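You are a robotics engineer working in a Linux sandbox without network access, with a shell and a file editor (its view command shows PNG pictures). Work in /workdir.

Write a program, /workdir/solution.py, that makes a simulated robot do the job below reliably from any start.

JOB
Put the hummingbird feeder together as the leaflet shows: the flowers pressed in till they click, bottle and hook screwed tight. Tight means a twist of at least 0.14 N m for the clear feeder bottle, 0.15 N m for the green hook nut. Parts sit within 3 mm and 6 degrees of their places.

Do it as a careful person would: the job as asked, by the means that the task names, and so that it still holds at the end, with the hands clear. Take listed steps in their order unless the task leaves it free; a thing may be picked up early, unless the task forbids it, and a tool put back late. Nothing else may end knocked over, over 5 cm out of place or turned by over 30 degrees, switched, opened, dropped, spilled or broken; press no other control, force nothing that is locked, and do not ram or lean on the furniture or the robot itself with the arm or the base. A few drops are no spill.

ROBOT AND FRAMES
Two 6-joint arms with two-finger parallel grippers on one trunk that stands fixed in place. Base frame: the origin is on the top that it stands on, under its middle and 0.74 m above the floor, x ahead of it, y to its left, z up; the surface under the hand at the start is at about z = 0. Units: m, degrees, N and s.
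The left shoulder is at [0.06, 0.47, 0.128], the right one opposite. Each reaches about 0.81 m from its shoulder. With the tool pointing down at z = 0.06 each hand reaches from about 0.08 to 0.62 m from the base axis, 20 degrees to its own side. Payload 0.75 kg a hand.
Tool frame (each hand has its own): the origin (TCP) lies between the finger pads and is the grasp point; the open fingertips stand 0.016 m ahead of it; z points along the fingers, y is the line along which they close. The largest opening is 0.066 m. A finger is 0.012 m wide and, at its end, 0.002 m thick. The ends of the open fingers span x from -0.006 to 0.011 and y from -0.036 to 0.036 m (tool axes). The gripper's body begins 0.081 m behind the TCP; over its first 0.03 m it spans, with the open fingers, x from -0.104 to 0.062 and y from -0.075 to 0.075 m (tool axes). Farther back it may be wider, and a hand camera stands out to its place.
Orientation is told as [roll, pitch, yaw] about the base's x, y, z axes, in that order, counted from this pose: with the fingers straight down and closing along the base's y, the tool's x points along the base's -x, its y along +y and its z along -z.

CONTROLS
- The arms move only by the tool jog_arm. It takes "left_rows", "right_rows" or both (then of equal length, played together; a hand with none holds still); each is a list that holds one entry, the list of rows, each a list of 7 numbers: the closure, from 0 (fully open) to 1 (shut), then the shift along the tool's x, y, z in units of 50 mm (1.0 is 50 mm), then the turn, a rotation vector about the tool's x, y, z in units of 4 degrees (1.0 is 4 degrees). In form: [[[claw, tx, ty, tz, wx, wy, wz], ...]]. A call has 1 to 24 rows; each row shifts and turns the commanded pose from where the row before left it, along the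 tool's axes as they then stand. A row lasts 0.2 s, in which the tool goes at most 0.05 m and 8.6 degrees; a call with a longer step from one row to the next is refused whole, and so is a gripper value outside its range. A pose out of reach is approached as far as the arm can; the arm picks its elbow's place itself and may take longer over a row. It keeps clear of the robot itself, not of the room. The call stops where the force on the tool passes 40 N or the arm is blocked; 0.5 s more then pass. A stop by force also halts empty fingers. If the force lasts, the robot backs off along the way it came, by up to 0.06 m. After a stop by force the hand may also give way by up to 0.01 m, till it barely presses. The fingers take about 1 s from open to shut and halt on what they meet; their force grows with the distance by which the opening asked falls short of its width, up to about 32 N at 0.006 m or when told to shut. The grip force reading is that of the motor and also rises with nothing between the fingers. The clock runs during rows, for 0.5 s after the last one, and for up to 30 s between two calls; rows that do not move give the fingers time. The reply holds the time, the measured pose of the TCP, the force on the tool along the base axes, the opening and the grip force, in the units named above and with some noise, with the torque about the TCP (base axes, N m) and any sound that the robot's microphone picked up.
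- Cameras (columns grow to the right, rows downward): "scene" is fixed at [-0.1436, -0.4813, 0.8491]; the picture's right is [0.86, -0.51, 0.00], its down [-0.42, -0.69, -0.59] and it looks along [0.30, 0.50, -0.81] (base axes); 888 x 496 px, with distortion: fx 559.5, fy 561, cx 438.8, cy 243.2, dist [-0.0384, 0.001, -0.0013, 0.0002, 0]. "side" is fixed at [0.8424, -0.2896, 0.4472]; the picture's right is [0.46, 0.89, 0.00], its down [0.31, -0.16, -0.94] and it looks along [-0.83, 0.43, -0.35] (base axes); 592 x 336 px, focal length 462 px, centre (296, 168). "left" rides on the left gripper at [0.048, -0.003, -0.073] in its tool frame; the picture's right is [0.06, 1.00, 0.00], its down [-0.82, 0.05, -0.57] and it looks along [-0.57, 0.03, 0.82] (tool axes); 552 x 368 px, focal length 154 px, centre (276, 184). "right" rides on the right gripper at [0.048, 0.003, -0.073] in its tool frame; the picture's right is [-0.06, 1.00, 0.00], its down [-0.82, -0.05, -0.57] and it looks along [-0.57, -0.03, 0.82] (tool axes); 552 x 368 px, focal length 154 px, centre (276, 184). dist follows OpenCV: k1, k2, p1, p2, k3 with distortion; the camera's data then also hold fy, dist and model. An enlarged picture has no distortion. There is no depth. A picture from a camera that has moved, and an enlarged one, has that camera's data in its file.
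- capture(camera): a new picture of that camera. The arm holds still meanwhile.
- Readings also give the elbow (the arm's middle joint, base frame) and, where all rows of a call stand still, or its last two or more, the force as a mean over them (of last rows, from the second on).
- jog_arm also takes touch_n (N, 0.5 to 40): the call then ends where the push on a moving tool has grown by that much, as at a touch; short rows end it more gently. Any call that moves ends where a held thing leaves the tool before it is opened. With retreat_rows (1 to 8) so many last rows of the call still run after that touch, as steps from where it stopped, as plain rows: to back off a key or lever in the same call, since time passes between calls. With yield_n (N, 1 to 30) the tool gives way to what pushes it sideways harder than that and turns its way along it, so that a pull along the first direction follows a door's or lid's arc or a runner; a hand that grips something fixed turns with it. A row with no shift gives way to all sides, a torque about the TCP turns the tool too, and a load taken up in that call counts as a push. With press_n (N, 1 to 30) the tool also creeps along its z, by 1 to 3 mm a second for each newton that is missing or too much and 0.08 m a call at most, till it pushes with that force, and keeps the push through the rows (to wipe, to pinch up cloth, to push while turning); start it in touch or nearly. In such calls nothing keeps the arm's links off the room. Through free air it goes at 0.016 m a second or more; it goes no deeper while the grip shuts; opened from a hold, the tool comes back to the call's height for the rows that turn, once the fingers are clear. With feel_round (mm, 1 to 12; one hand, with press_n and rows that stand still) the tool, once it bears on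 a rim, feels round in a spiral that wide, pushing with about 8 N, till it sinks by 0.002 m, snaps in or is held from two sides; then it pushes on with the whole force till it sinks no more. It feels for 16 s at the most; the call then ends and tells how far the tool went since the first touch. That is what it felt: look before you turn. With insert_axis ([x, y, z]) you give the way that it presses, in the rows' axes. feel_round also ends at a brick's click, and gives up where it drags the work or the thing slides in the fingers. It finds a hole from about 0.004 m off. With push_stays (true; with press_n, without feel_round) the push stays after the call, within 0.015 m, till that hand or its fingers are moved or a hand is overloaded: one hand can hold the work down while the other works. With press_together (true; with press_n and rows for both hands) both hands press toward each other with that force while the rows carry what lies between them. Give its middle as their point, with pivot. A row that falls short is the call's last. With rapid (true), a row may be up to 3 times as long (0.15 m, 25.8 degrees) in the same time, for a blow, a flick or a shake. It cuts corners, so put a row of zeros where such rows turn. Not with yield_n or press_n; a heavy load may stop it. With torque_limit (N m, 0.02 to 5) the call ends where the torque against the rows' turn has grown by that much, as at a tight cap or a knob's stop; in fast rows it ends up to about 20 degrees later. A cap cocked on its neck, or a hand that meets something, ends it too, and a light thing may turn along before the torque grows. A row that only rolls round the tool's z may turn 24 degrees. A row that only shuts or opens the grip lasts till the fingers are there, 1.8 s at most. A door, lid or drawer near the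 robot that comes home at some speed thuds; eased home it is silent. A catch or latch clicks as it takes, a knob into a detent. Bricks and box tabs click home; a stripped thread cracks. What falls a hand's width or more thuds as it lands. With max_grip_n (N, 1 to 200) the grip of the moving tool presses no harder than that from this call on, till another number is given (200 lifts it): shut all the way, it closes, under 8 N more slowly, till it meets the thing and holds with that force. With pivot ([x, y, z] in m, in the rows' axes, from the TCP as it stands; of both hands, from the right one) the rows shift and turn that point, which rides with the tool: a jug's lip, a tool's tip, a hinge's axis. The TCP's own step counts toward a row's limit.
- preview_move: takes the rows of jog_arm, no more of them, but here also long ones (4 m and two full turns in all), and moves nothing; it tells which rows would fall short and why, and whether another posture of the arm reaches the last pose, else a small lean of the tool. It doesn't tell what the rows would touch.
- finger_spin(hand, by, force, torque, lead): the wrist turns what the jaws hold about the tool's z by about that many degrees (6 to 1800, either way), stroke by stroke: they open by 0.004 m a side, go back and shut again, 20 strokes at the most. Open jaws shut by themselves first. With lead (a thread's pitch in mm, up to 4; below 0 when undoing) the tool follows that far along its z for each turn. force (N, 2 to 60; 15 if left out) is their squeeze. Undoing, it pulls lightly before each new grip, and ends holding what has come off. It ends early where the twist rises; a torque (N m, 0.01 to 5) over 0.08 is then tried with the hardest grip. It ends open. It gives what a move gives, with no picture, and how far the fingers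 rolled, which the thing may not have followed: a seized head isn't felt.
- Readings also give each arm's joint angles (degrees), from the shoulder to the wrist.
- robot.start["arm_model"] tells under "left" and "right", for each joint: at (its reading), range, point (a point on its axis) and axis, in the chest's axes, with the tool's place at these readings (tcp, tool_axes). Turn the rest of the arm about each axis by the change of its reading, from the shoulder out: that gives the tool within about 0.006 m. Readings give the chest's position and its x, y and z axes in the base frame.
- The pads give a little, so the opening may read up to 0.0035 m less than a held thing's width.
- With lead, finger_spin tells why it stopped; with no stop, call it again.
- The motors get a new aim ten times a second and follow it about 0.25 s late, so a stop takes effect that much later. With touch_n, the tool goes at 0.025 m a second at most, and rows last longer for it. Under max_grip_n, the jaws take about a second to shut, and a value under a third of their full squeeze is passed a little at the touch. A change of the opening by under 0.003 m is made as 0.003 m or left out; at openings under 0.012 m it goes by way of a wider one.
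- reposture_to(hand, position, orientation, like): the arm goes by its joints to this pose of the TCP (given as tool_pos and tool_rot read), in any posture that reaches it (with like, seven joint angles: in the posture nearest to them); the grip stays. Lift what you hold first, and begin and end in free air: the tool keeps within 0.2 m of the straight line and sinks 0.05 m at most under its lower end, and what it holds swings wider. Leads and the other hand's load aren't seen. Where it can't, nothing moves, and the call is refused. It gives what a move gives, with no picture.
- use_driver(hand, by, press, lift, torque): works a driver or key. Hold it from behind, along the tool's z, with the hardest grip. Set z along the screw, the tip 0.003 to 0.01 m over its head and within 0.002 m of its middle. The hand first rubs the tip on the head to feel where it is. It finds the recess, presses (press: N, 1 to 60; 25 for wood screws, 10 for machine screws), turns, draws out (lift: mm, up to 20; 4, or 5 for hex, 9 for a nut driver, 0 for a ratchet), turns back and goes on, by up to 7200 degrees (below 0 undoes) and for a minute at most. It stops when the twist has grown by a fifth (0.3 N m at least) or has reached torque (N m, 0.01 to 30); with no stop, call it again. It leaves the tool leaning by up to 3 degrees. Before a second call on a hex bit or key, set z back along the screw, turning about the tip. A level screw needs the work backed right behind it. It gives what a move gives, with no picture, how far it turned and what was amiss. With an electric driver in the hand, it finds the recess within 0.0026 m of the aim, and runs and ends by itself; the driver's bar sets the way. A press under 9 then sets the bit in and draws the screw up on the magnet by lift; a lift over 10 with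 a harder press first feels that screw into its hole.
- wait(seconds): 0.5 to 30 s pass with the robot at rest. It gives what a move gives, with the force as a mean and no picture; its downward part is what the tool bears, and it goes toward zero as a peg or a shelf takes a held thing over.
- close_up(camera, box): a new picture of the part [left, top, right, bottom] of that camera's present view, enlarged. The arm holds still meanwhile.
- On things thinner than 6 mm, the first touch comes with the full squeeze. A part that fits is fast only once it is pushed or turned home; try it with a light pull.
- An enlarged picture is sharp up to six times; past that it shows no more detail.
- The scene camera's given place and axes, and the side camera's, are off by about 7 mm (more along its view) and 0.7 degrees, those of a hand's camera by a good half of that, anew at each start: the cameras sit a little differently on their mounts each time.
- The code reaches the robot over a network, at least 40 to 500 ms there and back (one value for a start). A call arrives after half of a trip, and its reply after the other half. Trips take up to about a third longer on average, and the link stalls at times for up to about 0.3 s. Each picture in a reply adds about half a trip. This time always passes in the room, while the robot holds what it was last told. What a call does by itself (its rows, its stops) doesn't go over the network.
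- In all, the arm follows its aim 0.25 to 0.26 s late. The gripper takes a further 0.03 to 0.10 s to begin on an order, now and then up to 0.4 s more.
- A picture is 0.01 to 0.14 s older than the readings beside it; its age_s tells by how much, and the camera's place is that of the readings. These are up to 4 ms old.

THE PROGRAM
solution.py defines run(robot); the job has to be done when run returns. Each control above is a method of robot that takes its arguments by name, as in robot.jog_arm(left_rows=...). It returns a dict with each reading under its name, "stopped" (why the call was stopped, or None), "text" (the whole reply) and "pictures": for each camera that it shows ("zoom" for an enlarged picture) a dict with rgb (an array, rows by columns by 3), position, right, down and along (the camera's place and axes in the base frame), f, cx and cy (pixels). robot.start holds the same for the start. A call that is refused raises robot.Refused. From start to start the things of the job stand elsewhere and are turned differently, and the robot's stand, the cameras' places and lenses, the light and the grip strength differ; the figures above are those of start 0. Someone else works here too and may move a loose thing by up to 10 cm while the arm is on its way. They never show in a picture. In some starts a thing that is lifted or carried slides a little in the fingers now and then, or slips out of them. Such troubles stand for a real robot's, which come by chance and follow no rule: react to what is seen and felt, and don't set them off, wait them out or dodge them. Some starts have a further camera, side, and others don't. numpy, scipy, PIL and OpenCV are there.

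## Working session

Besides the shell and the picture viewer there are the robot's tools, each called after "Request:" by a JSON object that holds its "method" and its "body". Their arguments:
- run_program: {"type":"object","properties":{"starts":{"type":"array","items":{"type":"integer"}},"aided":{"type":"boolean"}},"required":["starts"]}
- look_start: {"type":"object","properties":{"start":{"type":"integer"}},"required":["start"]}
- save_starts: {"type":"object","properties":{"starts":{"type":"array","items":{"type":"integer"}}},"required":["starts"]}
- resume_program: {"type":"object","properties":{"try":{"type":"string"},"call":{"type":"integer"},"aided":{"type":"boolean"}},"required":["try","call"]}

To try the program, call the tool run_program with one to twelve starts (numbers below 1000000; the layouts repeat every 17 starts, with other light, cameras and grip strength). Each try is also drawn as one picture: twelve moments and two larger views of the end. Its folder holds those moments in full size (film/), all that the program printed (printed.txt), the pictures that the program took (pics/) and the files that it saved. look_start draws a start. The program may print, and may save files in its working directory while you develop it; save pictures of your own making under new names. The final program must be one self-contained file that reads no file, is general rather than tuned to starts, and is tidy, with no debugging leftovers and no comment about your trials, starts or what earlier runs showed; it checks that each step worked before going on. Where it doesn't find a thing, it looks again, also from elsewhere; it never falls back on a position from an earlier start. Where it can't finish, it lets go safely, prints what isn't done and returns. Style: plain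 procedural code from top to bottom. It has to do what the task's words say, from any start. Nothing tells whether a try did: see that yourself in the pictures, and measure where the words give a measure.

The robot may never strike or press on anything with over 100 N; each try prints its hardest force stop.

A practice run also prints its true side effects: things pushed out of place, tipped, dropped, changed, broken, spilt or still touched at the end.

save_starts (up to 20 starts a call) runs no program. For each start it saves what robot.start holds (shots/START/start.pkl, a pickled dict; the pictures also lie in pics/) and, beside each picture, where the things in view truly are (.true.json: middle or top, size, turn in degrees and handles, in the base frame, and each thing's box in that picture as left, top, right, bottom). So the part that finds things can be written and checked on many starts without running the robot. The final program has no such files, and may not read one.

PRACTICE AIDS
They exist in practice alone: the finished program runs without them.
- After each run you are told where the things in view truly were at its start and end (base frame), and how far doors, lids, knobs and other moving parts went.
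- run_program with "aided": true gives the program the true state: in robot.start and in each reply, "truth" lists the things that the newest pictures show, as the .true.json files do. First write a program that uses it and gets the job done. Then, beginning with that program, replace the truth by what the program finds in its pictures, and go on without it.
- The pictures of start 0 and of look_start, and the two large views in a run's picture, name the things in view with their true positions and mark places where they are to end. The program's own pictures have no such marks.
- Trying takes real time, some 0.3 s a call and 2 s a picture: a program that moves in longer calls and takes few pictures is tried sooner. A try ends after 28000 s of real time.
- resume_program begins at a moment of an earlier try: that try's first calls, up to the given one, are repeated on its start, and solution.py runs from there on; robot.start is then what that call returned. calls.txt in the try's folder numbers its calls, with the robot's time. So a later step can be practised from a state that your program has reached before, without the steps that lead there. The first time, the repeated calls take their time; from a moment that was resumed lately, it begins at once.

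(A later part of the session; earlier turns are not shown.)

```bash
cd /workdir && cat src/30_motion* src/40_eye*
```

```text
# ---------------------------------------------------------------- arms

JOINTS = [0, 1, 3, 4, 5, 6]
SHOULDER, ELBOW, ROLL = 1, 2, 5
STIFFNESS = np.array([90.0, 370.0, 260.0, 30.0, 30.0, 6.5])
FRICTION_LAG = np.radians([0.12, 0.82, 0.28, 0.14, 0.16, 0.1])
STEP_SCATTER = np.radians([0.1, 0.14, 0.18, 0.08, 0.08, 0.08])
FULL_OPENING = 0.066
TIP = 0.016


class Trouble(Exception):
    """A step did not work."""


def new_arm(robot, hand):
    start = robot.start
    model = start["arm_model"][hand]
    chest = pose(start["chest position"], Rotation.from_matrix(np.array(start["chest axes"]).T).as_matrix())
    arm = {"robot": robot, "hand": hand, "grip": 0.0, "play": np.zeros(6), "held": None, "heard": "", "leeway": 0.0,
           "zero": np.radians(np.array(model["at"])[JOINTS]),
           "limits": np.radians(np.array(model["range"])[JOINTS]),
           "axes": unit(np.array(model["axis"])[JOINTS]) @ chest[:3, :3].T,
           "points": place(chest, np.array(model["point"])[JOINTS]),
           "tool": chest @ pose(model["tcp"], Rotation.from_matrix(np.array(model["tool_axes"]).T).as_matrix()),
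           "offsets": np.zeros(6), "doubt": np.diag(np.radians([0.7, 1.0, 1.2, 2.0, 2.0, 1.5]) ** 2)}
    arm["length"] = size(arm["points"][2] - arm["points"][1]) + size(arm["points"][4] - arm["points"][2])
    take_readings(arm, start)
    arm["given_mount"] = inverse(arm["read"]) @ camera_of(start["pictures"][hand])
    arm.update(mount=arm["given_mount"], levelled_at=arm["joints"], balance=balance_of(start["pictures"][hand]),
               wide=view_of(start["pictures"][hand], np.eye(4)))
    return arm


def chain(arm, joints):
    """The tool's pose and Jacobian at these joint angles."""
    t, axes, points = np.eye(4), [], []
    turns = Rotation.from_rotvec(arm["axes"] * (joints - arm["zero"])[:, None]).as_matrix()
    for axis, point, rotation in zip(arm["axes"], arm["points"], turns):
        axes.append(t[:3, :3] @ axis)
        points.append(place(t, point))
        t = t @ pose(point - rotation @ point, rotation)
    t = t @ arm["tool"]
    return t, np.vstack([np.cross(axes, t[:3, 3] - np.array(points)).T, np.array(axes).T])


def joints_for(arm, goal, joints):
    for _ in range(30):
        t, jacobian = chain(arm, joints)
        step = np.linalg.solve(jacobian.T @ jacobian + 1e-7 * np.eye(6), jacobian.T @ difference(t, goal))
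        joints = joints + step * min(1.0, 0.4 / max(np.abs(step).max(), 1e-9))
        if np.abs(step).max() < 1e-5:
            break
    return joints


def take_readings(arm, reply):
    hand = arm["hand"]
    rotation = Rotation.from_euler("xyz", reply[hand + "_tool_rot"], degrees=True).as_matrix() @ DOWNWARD
    arm["read"] = pose(reply[hand + "_tool_pos"], rotation)
    arm["joints"] = joints_for(arm, arm["read"], np.radians(np.array(reply[hand + "_joint angles"])[JOINTS]))
    arm["force"] = np.array(reply.get(hand + "_mean force", reply[hand + "_ft_force"]))
    arm["moment"] = np.array(reply[hand + "_moment"])
    arm["width"] = reply[hand + "_width"]


def true_pose(arm, joints=None):
    """Where the tool is, with the joints' offsets as far as they are known."""
    return chain(arm, (arm["joints"] if joints is None else joints) + arm["offsets"])[0]


def note_joints(arm, joints):
    """The joints have crept or been pushed to these angles while the motors' aim stayed."""
    most = np.maximum(np.abs(arm["play"]), FRICTION_LAG)
    arm.update(play=np.clip(arm["play"] + arm["joints"] - joints, -most, most), joints=joints)


def rows_through(poses, grip):
    rows = []
    for a, b in zip(poses, poses[1:]):
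        shift, rotation = (inverse(a) @ b)[:3, 3], turn_of((inverse(a) @ b)[:3, :3])
        count = int(max(size(shift) / 0.048, np.degrees(size(rotation)) / 8.4)) + 1
        for k in range(count):
            step = turn(-rotation * k / count) @ shift / count
            rows.append([float(x) for x in np.r_[grip, step / 0.05, np.degrees(rotation) / count / 4]])
    return rows


def jog(arm, rows, **options):
    """Play the rows. Returns the last reply."""
    for k in range(0, len(rows), 24):
        reply = arm["robot"].jog_arm(**{arm["hand"] + "_rows": [rows[k:k + 24]]}, **options)
        take_readings(arm, reply)
        arm["heard"] += reply["text"]
        if reply["stopped"]:
            break
    return reply


def still(arm, count=1):
    return [[float(arm["grip"]), 0.0, 0.0, 0.0, 0.0, 0.0, 0.0]] * count


def drive(arm, aims, rest=2, **options):
    """Lead the motors' aim through these joint angles, and note by how much the joints then trail it."""
    rows = rows_through([chain(arm, a)[0] for a in [arm["joints"] + arm["play"], *aims]], arm["grip"])
    reply = jog(arm, rows + still(arm, rest), **options)
    arm["play"] = (aims[-1] - arm["joints"]) * (not reply["stopped"])
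    return reply


def follow(arm, path, **options):
    """Drive the joints along a path, each led by as much as its friction makes it lag."""
    before, lead, aims = arm["joints"], arm["play"], []
    for previous, joints in zip([before] + path, path):
        wanted = np.where(np.abs(joints - previous) > 1e-4, np.sign(joints - previous) * FRICTION_LAG, lead)
        if not aims and len(path) > 1 and np.abs(wanted - lead).max() > 5e-3:
            aims.append(previous + wanted)
        lead = wanted
        aims.append(joints + lead)
    reply = drive(arm, aims, **options)
    asked, went = path[-1] - before, arm["joints"] - before
    slid = (np.abs(asked) > 1e-4) & (went * np.sign(asked) > np.radians(0.12)) | (np.abs(went[:ROLL]).max() > 0.05)
    most = np.maximum(np.abs(lead), FRICTION_LAG)
    arm["play"] = np.clip(np.where(slid & (not reply["stopped"]), lead, arm["play"]), -most, most)
    if reply["stopped"]:
        raise Trouble(f"the {arm['hand']} arm was stopped on its way")
    if np.degrees(np.abs(asked - went).max()) > 6:
        arm["play"] = np.zeros(6)
        raise Trouble(f"the {arm['hand']} arm fell short of its goal")


def shift_aim(arm, change):
    """Change the motors' aim gently by these angles."""
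    first = arm["joints"] + arm["play"]
    count = int(np.degrees(max(np.abs(change[:3]).max() / 0.3, np.abs(change).max() / 1.5))) + 1
    return drive(arm, [first + change * (k + 1) / count for k in range(count)])


def sink(arm, depth):
    """Feel downward by the shoulder alone, which keeps the hand from straying sideways. Returns how far it went."""
    before, jacobian = chain(arm, arm["joints"] + arm["offsets"])
    step = -depth / jacobian[2, SHOULDER]
    shift_aim(arm, (step + np.sign(step) * FRICTION_LAG - arm["play"]) * np.eye(6)[SHOULDER])
    most = np.where(np.arange(6) == SHOULDER, np.inf, FRICTION_LAG)
    arm["play"] = np.clip(arm["play"], -most, most)
    return before[2, 3] - true_pose(arm)[2, 3]


def arc_drift(arm, point):
    """How far sideways a point goes while the shoulder sinks it by the last few millimetres."""
    out = point - arm["points"][1]
    return out * [1, 1, 0] * 4.5 * MM * out[2] / size(out[:2]) ** 2


def strayed(arm, stance):
    """By what angles the joints are off from holding the tool straight over or under its stance."""
    here = true_pose(arm)
    wanted = pose(np.r_[stance[:2, 3], here[2, 3]], swing(here[:3, 2], stance[:3, 2]) @ here[:3, :3])
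    off = arm["joints"] + arm["offsets"] - joints_for(arm, wanted, arm["joints"] + arm["offsets"])
    return off * (np.arange(6) != ROLL)


def bear_down(arm, stance, force, tries=4):
    """Press straight down with that force on what the hand holds, and keep the soft joints from bending aside."""
    for _ in range(tries):
        lacking = min(force - arm["force"][2], 10.0)
        if abs(lacking) < 2.5:
            break
        levers = chain(arm, arm["joints"] + arm["offsets"])[1][2]
        change = -lacking * levers / STIFFNESS - 0.7 * strayed(arm, stance)
        down = -np.sign(levers[SHOULDER])
        change[SHOULDER] += down * max(0.0, 0.7 * FRICTION_LAG[SHOULDER] - down * arm["play"][SHOULDER])
        shift_aim(arm, change)


def ease_off(arm, stance):
    """Take the load off, so that the hand stays in its place when it opens."""
    shift_aim(arm, -arm["play"] - strayed(arm, stance))


def roll_sense(arm):
    """The sign of the wrist's roll that turns the tool clockwise, seen from above."""
    return -np.sign(chain(arm, arm["joints"])[1][5, ROLL])


def roll_room(arm):
    """By how many degrees the wrist can still roll clockwise."""
    return np.degrees(arm["limits"][ROLL, 1] - roll_sense(arm) * arm["joints"][ROLL]) - 5


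def roll(arm, degrees, pace, **options):
    """Roll the wrist clockwise, by pace degrees a row at the most."""
    count = int(np.ceil(abs(degrees) / pace))
    before, turned = arm["joints"], np.radians(degrees) * roll_sense(arm) * np.eye(6)[ROLL]
    reply = jog(arm, [still(arm)[0][:6] + [degrees / count / 4]] * count + still(arm, 2), **options)
    arm["play"] = (arm["play"] + before + turned - arm["joints"]) * (not reply["stopped"])
    return reply


def twist(arm):
    """The clockwise torque on what the hand holds, from its reading and from how far the wrist trails its aim."""
    return 0.7 * arm["moment"][2] + 0.3 * STIFFNESS[ROLL] * arm["play"][ROLL] * roll_sense(arm)


def straight_path(arm, goal, step, joints=None):
    """Joint angles along the straight way to a true pose; the wrist rolls the way that its range allows."""
    joints = arm["joints"] if joints is None else joints
    here = true_pose(arm, joints)
    lean = turn_of(swing(here[:3, 2], goal[:3, 2]))
    roll = heading((goal[:3, :3].T @ turn(lean) @ here[:3, :3])[0])
    best = None
    for angle in sorted((roll, roll - 360, roll + 360), key=abs)[:2]:
        count = int(max(1, np.ceil(size(goal[:3, 3] - here[:3, 3]) / step),
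                        np.ceil(np.hypot(angle, np.degrees(size(lean))) / 6.8)))
        path, at = [], joints + arm["offsets"]
        for t in np.arange(1, count + 1) / count:
            at = joints_for(arm, pose(here[:3, 3] + t * (goal[:3, 3] - here[:3, 3]),
                                      turn(lean * t) @ here[:3, :3] @ spin(angle * t)), at)
            path.append(at - arm["offsets"])
        excess = max(0.0, abs(path[-1][5]) - arm["limits"][5, 1] + 0.03)
        if best is None or excess < best[0]:
            best = (excess, path)
        if excess == 0:
            break
    return best[1]


def move(arm, goal, step=0.03, **options):
    follow(arm, straight_path(arm, goal, step), **options)


def trim(arm, goal, point=(0.0, 0.0, TIP), flat=0.6 * MM, tall=1.2 * MM, tilt=1.0, tries=4):
    """Bring a point of the tool to its goal with as few and as fine joints as will do."""
    for attempt in range(tries + 1):
        here, jacobian = chain(arm, arm["joints"] + arm["offsets"])
        lever = here[:3, :3] @ np.array(point)
        error = difference(here, goal)
        error[:3] = place(goal, point) - place(here, point)
        done = size(error[:2]) < flat and abs(error[2]) < tall and np.degrees(size(error[3:])) < tilt * 1.3
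        if done or attempt == tries:
            return done
        jacobian[:3] += np.cross(jacobian[3:].T, lever).T
        weights = 1 / np.array([flat, flat, tall] + [np.radians(tilt)] * 3)
        slopes, error = jacobian * weights[:, None], error * weights
        best = None
        for pattern in range(1, 64):
            used = np.array([pattern >> k & 1 for k in range(6)], bool)
            step = np.zeros(6)
            step[used] = np.linalg.lstsq(slopes[:, used], error, rcond=None)[0]
            cost = size(slopes @ step - error) ** 2 + 0.5 * ((slopes * STEP_SCATTER)[:, used] ** 2).sum()
            if best is None or cost < best[0]:
                best = (cost, step)
        count = int(np.ceil(max(np.abs(best[1]).max() / 0.03, 1)))
        follow(arm, [arm["joints"] + best[1] * (k + 1) / count for k in range(count)])


def set_opening(arm, width):
    arm["grip"] = float(np.clip(1 - width / FULL_OPENING, 0, 1))
    before = arm["joints"]
    jog(arm, still(arm))
    now, arm["joints"] = arm["joints"], before
    note_joints(arm, now)


def touch_down(arm, depth):
    """Feel downward by about that far, or till the hand or its load rests on something. Returns how far it went."""
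    gone = 0.0
    for _ in range(3 + int(depth / (4 * MM))):
        if arm["force"][2] > 4.0 or gone > depth - MM:
            break
        gone += sink(arm, np.clip(depth - gone, 3 * MM, 5 * MM))
    return gone

# ---------------------------------------------------------------- seeing with a hand's camera

HELD_SLACK = (3 * MM, 3 * MM, 3 * MM, 4.0, 4.0, 8.0)


def finger_corners(width, side):
    """Corners of a finger's pointed end and of its broad root, in the tool's frame."""
    end = np.array([(-1.7, 0, 16), (8.5, 0, 16), (8.5, 1.4, 16), (17, 21.6, -29), (-17.5, 4, -29), (-17.5, 22, -29)])
    root = np.array([(17, 20, -28), (17, 55, -33), (17, 55, -55), (-17.5, 3, -29), (-17.5, 1, -68), (-40, 60, -50)])
    return [(corners * MM + [0, width / 2, 0]) * [1, side, 1] for corners in (end, root)]


def look(arm, around=None):
    """A new view from the hand's camera, enlarged round these points if any are given."""
    hand = arm["hand"]
    if around is None:
        picture = arm["robot"].capture(camera=hand)["pictures"][hand]
    else:
        pixels = project(arm["wide"], place(inverse(true_pose(arm) @ arm["mount"]), around))[0]
        picture = arm["robot"].close_up(camera=hand, box=box_round(arm["wide"], pixels))["pictures"]["zoom"]
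    note_joints(arm, joints_for(arm, camera_of(picture) @ inverse(arm["given_mount"]), arm["joints"]))
    view = view_of(picture, arm["mount"], arm["balance"])
    for corners in finger_corners(arm["width"], 1) + finger_corners(arm["width"], -1):
        cv2.fillConvexPoly(view["hidden"], cv2.convexHull(np.int32(np.clip(project(view, corners)[0], -5e3, 5e3))), 1.0)
    view["hidden"] = cv2.dilate(view["hidden"], np.ones((3, 3)), iterations=int(1 + view["focal"][0] / 200))
    view["camera"] = true_pose(arm) @ arm["mount"]
    return view


def box_round(wide, pixels):
    """A box of the picture's own proportions that holds these pixels, as far as the picture does."""
    whole = np.array(wide["rgb"].shape[1::-1], float)
    low, high = np.clip(pixels.min(0), 0, whole), np.clip(pixels.max(0), 0, whole)
    half = whole / 2 * np.clip(((high - low) / whole).max(), 1 / 6, 0.95)
    middle = np.clip((low + high) / 2, half, whole - half)
    return [int(round(x)) for x in np.r_[middle - half, middle + half]]


def extent(shape, where, margin=6 * MM):
    """Points that enclose a part."""
    points = shape["edges"][::3, :3]
    return place(where, points + unit(points - points.mean(0)) * margin)


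def finger_edges(width):
    rows = []
    for side in (1, -1):
        for a, b in (((-1.67, 0, 16), (8.44, 0, 16)), ((-1.67, 0, 16), (-12.2, 2.7, -14)),
                     ((8.44, 1.33, 16), (13.2, 12.6, -9))):
            a, b = [(np.array(p) * MM + [0, width / 2, 0]) * [1, side, 1] for p in (a, b)]
            rows += [np.r_[a + (b - a) * t, unit(b - a), np.array([0.003, side * (width / 2 + 0.005), 0.0])]
                     for t in np.linspace(0.12, 0.88, 14)]
    return np.split(np.array(rows), 3, axis=1)


def find_mount(arm):
    """Find where the camera sits on the hand from where it sees the open fingertips."""
    points, along, core = finger_edges(arm["width"])
    view = look(arm, place(true_pose(arm), np.vstack([points + 0.008, points - 0.008])))
    view.update(camera=arm["given_mount"], hidden=view["hidden"] * 0)
    across = unit(np.cross(along, points - view["camera"][:3, 3]))
    across *= np.sign(((points - core) * across).sum(1, keepdims=True))
    steps = np.arange(-12, 12.1, 1.5) * MM
    shifts = np.stack(np.meshgrid(steps, steps, steps), -1).reshape(-1, 1, 3)
    light = view["root"].mean(-1)
    outer, inner = [sample(light, project(view, points + shifts + across * side * 1.3 * MM)[0]) for side in (1, -1)]
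    where = pose(shifts[np.clip(outer - inner, -1, 2).mean(1).argmax(), 0])
    edges = {"points": points, "along": along, "across": across, "kind": np.zeros(len(points))}
    for reach in (2.5, 1.5, 0.8):
        where, share = pull_onto_edges(view, where, edges, reach * MM, np.eye(4), (0.01, 0.01, 0.01, 0.15, 0.15, 0.3))
    if share > 0.6:
        arm["mount"] = inverse(where) @ arm["given_mount"]
    return share > 0.6


def level(arm, shape, where, height):
    """Learn the joints' offsets from a part, if it stands upright at its known height. Returns its corrected pose."""
    tool, jacobian = chain(arm, arm["joints"] + arm["offsets"])
    gone = np.abs(arm["joints"] - arm["levelled_at"])[:5].max()
    arm["doubt"] = arm["doubt"] + np.eye(6) * (np.radians(0.03) + 0.008 * gone) ** 2
    rise = jacobian[2] + np.cross(jacobian[3:].T, where[:3, 3] - tool[:3, 3])[:, 2]
    slopes = np.vstack([jacobian[3:5], rise])
    wrong = np.r_[turn_of(swing(where[:3, 2], UP))[:2], height - where[2, 3]]
    tilt_noise = np.radians(shape["level"][0] or 90.0)
    noise = np.diag([tilt_noise, tilt_noise, shape["level"][1]]) ** 2
    surprise = np.linalg.inv(slopes @ arm["doubt"] @ slopes.T + noise)
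    if wrong @ surprise @ wrong > 36 or tilt_of(where) > 12:
        return where
    gain = arm["doubt"] @ slopes.T @ surprise
    arm.update(offsets=arm["offsets"] + gain @ wrong, doubt=arm["doubt"] - gain @ slopes @ arm["doubt"],
               levelled_at=arm["joints"])
    return true_pose(arm) @ inverse(tool) @ where


def slack_for(arm, shape, sideways):
    """How far a standing part may seem to be from where it is expected, by how well the arm is known."""
    jacobian = chain(arm, arm["joints"] + arm["offsets"])[1]
    spread = np.sqrt(np.diag(jacobian @ arm["doubt"] @ jacobian.T))
    tilt = np.degrees(spread[3:5].max()) + (1.0 if shape["level"][0] else 0.3)
    return sideways, sideways, spread[2] + 3 * MM, tilt, tilt, 20.0


def held_parts(arm):
    return [(arm["held"][0], true_pose(arm) @ arm["held"][1])] if arm["held"] else []
```

```bash
cd /workdir && cat src/50_plan* src/60_find*
```

```text
# ---------------------------------------------------------------- keeping clear

HIGH, LOW = 0.19, 0.045
ELBOW_ROOM_ASIDE, ELBOW_ROOM_BEHIND, WALL_DISTANCE = 0.05, 0.11, 0.09
PAD = np.array([3.4 * MM, 0.0, TIP])
TRUNK = [(0, 0, 0, 0.06, 0.05), (0, 0, 0, 0.11, 0.035)] + [
    (-0.305 * (z - 0.07), 0, z - 0.02, z + 0.02, 0.028) for z in np.arange(0.12, 0.6, 0.04)]
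BULK = {"dish": [(0, 26, 58), (0, 40, 18)], "ring": [(0, 14, 59), (0, 7, 82)], "flower": [(0, 17, 14)],
        "bottle": [(0, 134, 26), (0, 160, 5)], "roof": [(0, 10, 61), (0, 20, 40), (0, 34, 11)],
        "nut": [(0, 19, 13), (0, 52, 13)]}


def hand_balls(width):
    """Balls that cover the hand, in the tool's frame: middle, radius and the room that each should have."""
    half = width / MM / 2
    finger = [(0.5, half + 1, 15, 1.5, 2), (6.5, half + 1, 15, 1.5, 2), (2, half + 3, 4, 6, 3), (1, half + 7, -10, 11, 5),
              (0, half + 12, -28, 16, 8), (0, half + 22, -52, 21, 10)]
    rail = [(x, y, -97, 17, 14) for x in (-14, 14) for y in (20, 59)]
    body = [(50, 0, -76, 17, 14), (42, 0, -105, 20, 14), (-55, 0, -125, 30, 16), (-78, 0, -125, 32, 16),
            (0, 0, -140, 38, 16), (0, 0, -200, 48, 16)]
    half_hand = np.array(finger + rail, float)
    return np.vstack([half_hand, half_hand * [1, -1, 1, 1, 1], body]) * MM


def obstacles(cell, but=None):
    """What stands about, as upright cylinders: x, y, foot, top and radius.

    The leaflet may stand anywhere before or behind the span of the parts, and leans away from them.
    There may be a wall outside each shoulder.
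    """
    rows = list(TRUNK)
    for arm in cell["arms"].values():
        x, y, _ = arm["points"][1]
        rows += [(x, y, 0, 0.03, 0.1), (x, y, 0, 0.17, 0.06), (x, y + np.sign(y) * (5 + WALL_DISTANCE), 0, 1, 5)]
    for end, way in zip(cell["span"], (-1, 1)):
        rows += [(end + way * (5 + 0.45 * z), 0, z, z + 0.03, 5) for z in np.arange(0, 0.25, 0.03)]
    standing = [(SHAPES[name], where) for name, where in cell["at"].items() if name != but]
    if "dish" in cell["at"] and but != "dish":
        standing += [(shape, cell["at"]["dish"] @ seat) for shape, seat in cell["fitted"]]
    for shape, where in standing:
        x, y, z = where[:3, 3]
        rows += [(x, y, z + low * MM, z + high * MM, radius * MM) for low, high, radius in BULK[shape["name"]]]
    return np.array(rows, float)


def crowding(balls, tool, cylinders):
    """By how far the worst placed ball lacks its room."""
    middles = place(tool, balls[:, :3])
    sideways = np.linalg.norm(middles[:, None, :2] - cylinders[:, :2], axis=-1) - cylinders[:, 4]
    lengthways = np.maximum(cylinders[:, 2] - middles[:, 2:], middles[:, 2:] - cylinders[:, 3])
    gap = np.hypot(np.maximum(sideways, 0), np.maximum(lengthways, 0)) + np.minimum(np.maximum(sideways, lengthways), 0)
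    gap = np.minimum(gap.min(1), middles[:, 2] + (balls[:, 3] + balls[:, 4]) * (balls[:, 3] < 0.01))
    return float(max(0.0, (balls[:, 3] + balls[:, 4] - gap).max()))


def overhang(arm, joints):
    """By how much the elbow stands out too far behind or on the arm's own side, where there may be a wall."""
    upper_arm = arm["points"][2] - arm["points"][1]
    for k in (1, 0):
        upper_arm = turn(arm["axes"][k] * (joints[k] - arm["zero"][k])) @ upper_arm
    ahead, aside = upper_arm[0], upper_arm[1] * np.sign(arm["points"][1, 1])
    return max(0.0, np.hypot(aside, max(ahead, 0)) * (aside > 0) - ELBOW_ROOM_ASIDE, -ahead - ELBOW_ROOM_BEHIND)


def joint_room(arm, joints):
    return np.degrees(np.minimum(joints - arm["limits"][:, 0], arm["limits"][:, 1] - joints))


def posture(arm, goal):
    """Joint angles for a true pose of the tool, and how hard the pose is on the arm (0 for easy)."""
    wrist = place(goal, (0, 0, -0.2)) - arm["points"][1]
    joints = np.radians([0.0, 10.0, 90.0, 0.0, 80.0, 0.0])
    joints[0] = np.radians(wrap(heading(wrist) - heading(chain(arm, joints)[0][:3, 3] - arm["points"][1]))) * arm["axes"][0, 2]
    tool, jacobian = chain(arm, joints)
    roll = heading((tool[:3, :3].T @ swing(goal[:3, 2], tool[:3, 2]) @ goal[:3, :3])[:, 0])
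    joints[5] = np.radians(roll) * np.dot(jacobian[3:, 5], tool[:3, 2])
    joints = joints_for(arm, goal, joints) - arm["offsets"]
    joints[5] = wrap(joints[5], 2 * np.pi)
    strain = np.maximum([8, 8, 8, 8, 8, 12] - joint_room(arm, joints), 0).sum() + 0.15 * max(0.0, 45 - np.degrees(joints[2]))
    return joints, strain + 500 * max(0.0, size(wrist) - arm["length"] + 0.004) + 2000 * overhang(arm, joints)


def easiest(arm, choices, width, cylinders, lift=0.0):
    """Of (cost, tool pose) choices, the index of the one with most room that the arm reaches well, also that much higher."""
    balls = hand_balls(width)
    costs = [cost + max(crowding(balls, shifted(tool, UP * up), cylinders) for up in {0.0, lift / 2, lift}) / MM
             + arm["leeway"] * np.random.random() for cost, tool in choices]
    best = (np.inf, 0)
    for k in np.argsort(costs):
        if costs[k] >= best[0]:
            break
        joints, strain = posture(arm, choices[k][1])
        if lift:
            strain = max(strain, posture(arm, shifted(choices[k][1], UP * lift))[1])
        best = min(best, (costs[k] + strain + 0.3 * abs(joints[5] - arm["joints"][5]), k))
    return best[1]


def within_reach(arm, goal):
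    """The pose, lowered till the arm reaches it."""
    wrist = place(goal, (0, 0, -0.2)) - arm["points"][1]
    highest = np.sqrt(max((arm["length"] - 0.005) ** 2 - size(wrist[:2]) ** 2, 0.0))
    return shifted(goal, UP * min(0.0, highest - wrist[2]))


def raised(arm, tool, height):
    """The pose lifted as far toward that height as the arm reaches, and moved out till the elbow has room."""
    away = unit(unit((place(tool, (0, 0, -0.2)) - arm["points"][1]) * [1, 1, 0]) + [0.5, 0, 0])
    for distance in np.arange(0, 0.16, 0.01):
        lifted = within_reach(arm, shifted(tool, UP * height + away * distance))
        if overhang(arm, posture(arm, lifted)[0]) == 0:
            break
    return lifted if lifted[2, 3] > tool[2, 3] else tool


def route(arm, stops, by_joints):
    """Joint angles along the way through these poses: slowly and straight to the first and to the last."""
    path = [arm["joints"]]
    for k, stop in enumerate(stops):
        across = 0 < k < len(stops) - 1
        if across and by_joints:
            change = posture(arm, stop)[0] - path[-1]
            count = int(np.degrees(max(np.abs(change[:3]).max() / 3.5, np.abs(change).max() / 6.5))) + 1
            path += [path[-1] + change * (n + 1) / count for n in range(count)]
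        elif size(difference(true_pose(arm, path[-1]), stop)) > 2 * MM:
            path += straight_path(arm, stop, 0.035 if across else 0.02, path[-1])
    return path


def risk_of(arm, path, balls, cylinders):
    """By how much the hand, the elbow or a joint lacks room at the worst point of a path."""
    tools = [true_pose(arm, joints) for joints in path]
    crowded = [crowding(balls, tool, cylinders) for tool in tools]
    elbow = [overhang(arm, joints) for joints in path]
    limits = [max(0.0, 1 - joint_room(arm, joints).min()) * 2 * MM for joints in path]
    leaps = np.abs(np.diff(path, axis=0)).max(initial=0.0)
    return max([max(lack) - max(lack[0], lack[-1]) for lack in (crowded, elbow, limits)] + [0.2 * (leaps - 0.25)])


def travel(cell, arm, goal, floor):
    """Go up, across and down to a pose in free air, with the hand and its load at least floor above the top."""
    balls, cylinders, best = hand_balls(arm["width"]), obstacles(cell), (np.inf, None)
    if arm["held"]:
        load = place(arm["held"][1], arm["held"][0]["edges"][::7, :3])
        balls = np.vstack([balls, np.c_[load, np.zeros(len(load)), np.full(len(load), 0.012)]])
    balls[:, 4] += 0.008
    for detour, extra in [(d, e) for d in (0.0, 0.07, 0.14) for e in (0.0, 0.03, 0.06, 0.1, 0.14, 0.18)]:
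        first, last = [raised(arm, tool, floor + extra - (place(tool, balls[:, :3])[:, 2] - balls[:, 3]).min())
                       for tool in (true_pose(arm), goal)]
        between = within_reach(arm, pose((first[:3, 3] + last[:3, 3]) / 2 + [detour, 0, 0], first[:3, :3]))
        for by_joints in (False, True):
            path = route(arm, [first] + [between] * (detour > 0) + [last, goal], by_joints)
            risk = risk_of(arm, path, balls, cylinders)
            if risk < best[0] - MM:
                best = (risk, path)
        if best[0] < MM:
            break
    if best[0] > 0.025:
        raise Trouble(f"the {arm['hand']} arm has no free way")
    if len(best[1]) > 1:
        follow(arm, best[1][1:])


def tilted(yaw, lean):
    """The tool's orientation at a yaw, its body leaning by so many degrees toward the side of its camera."""
    return spin(yaw) @ DOWNWARD @ turn([0.0, -np.radians(lean), 0.0])


def rise(arm, height):
    move(arm, within_reach(arm, shifted(true_pose(arm), UP * height)), step=0.012)


def park(cell, arm):
    side = np.sign(arm["points"][1, 1])
    travel(cell, arm, pose((0.28, 0.41 * side, 0.28), tilted(-20 * side, 0)), HIGH)
    if cell["working"] == arm["hand"]:
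        cell["working"] = None


def call_up(cell, arm):
    """Make this arm the working one; the other gets out of its way."""
    if cell["working"] not in (None, arm["hand"]):
        park(cell, cell["arms"][cell["working"]])
    cell["working"] = arm["hand"]
    return arm


def stretch(arm, point):
    """How far a point is from the arm's shoulder, seen from above."""
    return np.linalg.norm(np.asarray(point)[..., :2] - arm["points"][1, :2], axis=-1)


def nearest_arm(cell, point, or_busy=False):
    """The arm nearest to a point; unless told otherwise, one with an empty hand."""
    return min(cell["arms"].values(), key=lambda arm: stretch(arm, point) + bool(arm["held"] and not or_busy))


def holder(cell, name):
    return next((arm for arm in cell["arms"].values() if arm["held"] and arm["held"][0]["name"] == name), None)

# ---------------------------------------------------------------- finding parts

GOOD_FIT = {"dish": 0.5, "ring": 0.45, "flower": 0.5, "bottle": 0.4, "roof": 0.55, "nut": 0.5}
SWEEP = [(0.2, 0.0), (0.15, -0.2), (0.15, 0.2), (0.3, -0.15), (0.3, 0.15), (0.05, -0.3), (0.05, 0.3)]
MAP_PITCH = 5 * MM
MAP = np.stack(np.meshgrid(np.arange(-0.1, 0.45, MAP_PITCH), np.arange(-0.45, 0.45, MAP_PITCH), [0.0]), -1)[:, :, 0]


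def taken(cell, shape, point):
    """Whether this place belongs to another part of the same colour, or to the robot."""
    others = {"roof": [("dish", 0.08)], "dish": [("roof", 0.05)],
              "nut": [("ring", 0.09), ("dish", 0.09)] * (not cell["failures"])}.get(shape["name"], [])
    others = [(cell["at"][name][:3, 3], radius) for name, radius in others if name in cell["at"]]
    others += [(place(cell["at"]["dish"], seat[:3, 3]), 0.016 if cell["failures"] else 0.05)
               for part, seat in cell["fitted"] if part is FLOWER and shape is FLOWER]
    others += [(np.zeros(3), 0.06)] + [(arm["points"][1], 0.1) for arm in cell["arms"].values()]
    return any(size(middle[:2] - point[:2]) < radius for middle, radius in others)


def candidates(cell, shape, view, middle, reach):
    """Scores and places where a picture's colours suit a part. After a failure the part may also lie on its side."""
    count = 8 if shape is FLOWER else 4
    looks = [shape] + [LYING_BOTTLE] * (shape is BOTTLE and cell["failures"] > 0)
    return [(score, point) for look_of_it in looks for score, point in likely_places(look_of_it, view, middle, reach, count)
            if score > 0.33 and not taken(cell, shape, point)]


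def sightings(cell, shape, pictures):
    """Places where the fixed cameras' pictures seem to show a part, the likeliest first."""
    found = []
    for picture in pictures:
        view = view_of(picture, camera_of(picture), balance_of(picture))
        for score, point in candidates(cell, shape, view, (0.15, 0.0), 0.42):
            if point[0] > -0.12 and stretch(nearest_arm(cell, point, True), point) < 0.6:
                share = fit_afresh(shape, pose(point), view, (0.02, 0.02, 0.01, 1, 1, 20))[1]
                found.append((score + share, point))
    return [point for merit, point in sorted(found, key=lambda entry: -entry[0])]


def fixed_pictures(cell):
    if cell["working"]:
        park(cell, cell["arms"][cell["working"]])
    return [cell["robot"].capture(camera=name)["pictures"][name]
            for name in ("scene", "side") if name in cell["robot"].start["pictures"]]


def spot(arm, shape, where, view, afresh=False, others=()):
    """Fit a standing part in a view. Returns its pose, or None if it is not there."""
    others = held_parts(arm) + list(others)
    found, share = fit_near(shape, where, view, slack_for(arm, shape, 0.01), others)
    if afresh or share < GOOD_FIT[shape["name"]] + 0.2:
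        likeliest = likely_places(shape, view, where[:3, 3], 0.03, 1)[0][1]
        for point in [where[:3, 3]] + [likeliest] * (size(likeliest - where[:3, 3]) > 5 * MM):
            again = fit_afresh(shape, pose(point, spin(yaw_of(where))), view, slack_for(arm, shape, 0.02), others)
            if again[1] > share + 0.02:
                found, share = again
    if share < GOOD_FIT[shape["name"]] or abs(found[2, 3] - where[2, 3]) > 0.03:
        return None
    found = level(arm, shape, found, shape["rest"])
    view["camera"] = true_pose(arm) @ arm["mount"]
    return found


def measure(arm, shape, where, afresh=False):
    """Fit a standing part in a new close view."""
    return spot(arm, shape, where, look(arm, extent(shape, where, 14 * MM if afresh else 8 * MM)), afresh)


def measure_fallen(cell, arm, shape, point):
    """Fit a part that may have fallen in a new close view."""
    radius = max(breadth(cell, shape["name"]), shape["solids"][:, 3].max() * 0.8) + 0.012
    view = look(arm, point + UP * 0.015 + [bearing(45 * k) * radius for k in range(8)])
    where, share = fit_fallen(shape, point, view)
    return where if share > GOOD_FIT[shape["name"]] and -0.015 < where[2, 3] < 0.07 else None


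def overview(cell, arm):
    """A whole view from the hand's camera. Notes where it shows nothing on the top but the red and green parts."""
    view = look(arm)
    pixels, depth = project(view, MAP)
    table, red, green, wood = [inside(view, pixels) & (depth > 0.02) & (sample(colour(view, tint), pixels) > 0.5)
                               for tint in ("table", "red", "green", "wood")]
    cell["bare"] = (cell["bare"] | table | red | green) & ~(wood & ~red)
    return view


def look_from_above(cell, arm, shape, point):
    """Search round a place with the hand's camera. Returns the part's pose or None."""
    middle = np.r_[point[:2], shape["rest"] + shape["solids"][:, 3].max()]
    distance = 0.07 if middle[2] > 0.1 else 0.16
    choices = [(0.1 * lean + 40 * abs(aside), pose(middle, tilted(yaw, lean)) @ pose((-0.01, aside, -distance)))
               for yaw in range(0, 360, 30) for lean in (0, 20, 40) for aside in (0.0, -0.09, 0.09)]
    travel(cell, arm, choices[easiest(arm, choices, arm["width"], obstacles(cell))][1], 0.12)
    wary = cell["failures"] > 0 and shape["name"] in FALLS
    places = candidates(cell, shape, overview(cell, arm), point, 0.2 if wary else 0.135)
    places.sort(key=lambda entry: size(entry[1][:2] - point[:2]) * (10 if wary else 1) - entry[0])
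    for _, at in places[:5 if wary else 3]:
        where = measure(arm, shape, pose(at), afresh=True)
        if wary and (where is None or abs(where[2, 3] - shape["rest"]) > 3 * MM):
            fallen = measure_fallen(cell, arm, shape, at)
            where = where if fallen is None else fallen
        if where is not None:
            return where
    return None


def find(cell, shape, arm=None):
    """Find a part: where it was last seen, then where the fixed cameras show it, then all over the top."""
    name = shape["name"]
    for stage in range(3):
        if stage == 0:
            points = [cell["at"][name][:3, 3]] if name in cell["at"] else []
        elif stage == 1:
            points = sightings(cell, shape, fixed_pictures(cell))[:3]
        else:
            points = [np.array(point) for point in SWEEP] * (cell["failures"] > 0)
        for point in points:
            seeker = arm if arm and stretch(arm, point) < 0.66 else nearest_arm(cell, point)
            try:
                where = look_from_above(cell, call_up(cell, seeker), shape, point)
            except Trouble as trouble:
                print(f"Looking for the {name}: {trouble}.")
                continue
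            if where is not None:
                cell["at"][name] = where
                return where
    raise Trouble(f"the {name} was not found")


def follow_part(cell, arm, shape):
    """Measure a standing part again."""
    where = measure(arm, shape, cell["at"][shape["name"]])
    if where is None:
        raise Trouble(f"the {shape['name']} is no longer where it stood")
    cell["at"][shape["name"]] = where
    return where


def measure_held(arm, view):
    """Fit the held part in a view. Returns whether it is there."""
    shape, hold = arm["held"]
    tool = view["camera"] @ inverse(arm["mount"])
    where, share = fit(shape, tool @ hold, view, (3, 1.5, 1), HELD_SLACK)
    if share < GOOD_FIT[shape["name"]] + 0.15:
        wide = (0.01, 0.01, 0.01, 10.0, 10.0, 15.0)
        again = fit(shape, tool @ hold, view, (12, 6, 3), wide, by_colour=True)[0]
        where, share = max((where, share), fit(shape, again, view, (3, 1.5, 1), wide), key=lambda entry: entry[1])
    if share > GOOD_FIT[shape["name"]]:
        arm["held"] = (shape, inverse(tool) @ where)
    return share > GOOD_FIT[shape["name"]]


def check_held(arm):
    if not any(measure_held(arm, look(arm, extent(*held_parts(arm)[0], margin))) for margin in (6 * MM, 16 * MM)):
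        raise Trouble(f"the {arm['held'][0]['name']} is not in the hand as it was gripped")


def check_both(cell, arm, seat):
    """Fit the held part and the feeder in one view. Returns how far the part is from its seat (in the dish's frame)."""
    view = look(arm, np.vstack([extent(cell["feeder"], cell["at"]["dish"]), extent(*held_parts(arm)[0])]))
    if not measure_held(arm, view):
        check_held(arm)
    dish = spot(arm, cell["feeder"], cell["at"]["dish"], view)
    if dish is None:
        dish = measure(arm, cell["feeder"], cell["at"]["dish"], afresh=True)
    if dish is None:
        raise Trouble("the dish is no longer where it stood")
    cell["at"]["dish"] = dish
    return held_parts(arm)[0][1][:3, 3] - (dish @ seat)[:3, 3]


def inspect(cell, arm, shape, seat):
    """Look for a part about that seat on the feeder, and again from a bit higher. Returns its pose in the dish's frame."""
    for attempt in range(3):
        if attempt:
            rise(arm, 0.015)
        dish = cell["at"]["dish"]
        view = look(arm, np.vstack([extent(cell["feeder"], dish), extent(shape, dish @ seat)]))
        dish = spot(arm, cell["feeder"], dish, view, others=[(shape, dish @ seat)])
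        if dish is not None:
            cell["at"]["dish"] = dish
            slack = (1.5 * MM, 1.5 * MM, 4 * MM, 3, 3, 10)
            where, share = fit(shape, dish @ seat, view, (4, 2, 1.2, 1), slack, [(cell["feeder"], dish)])
            if share > GOOD_FIT[shape["name"]]:
                return inverse(dish) @ where
    if dish is None:
        raise Trouble("the dish is no longer where it stood")
    return None
```

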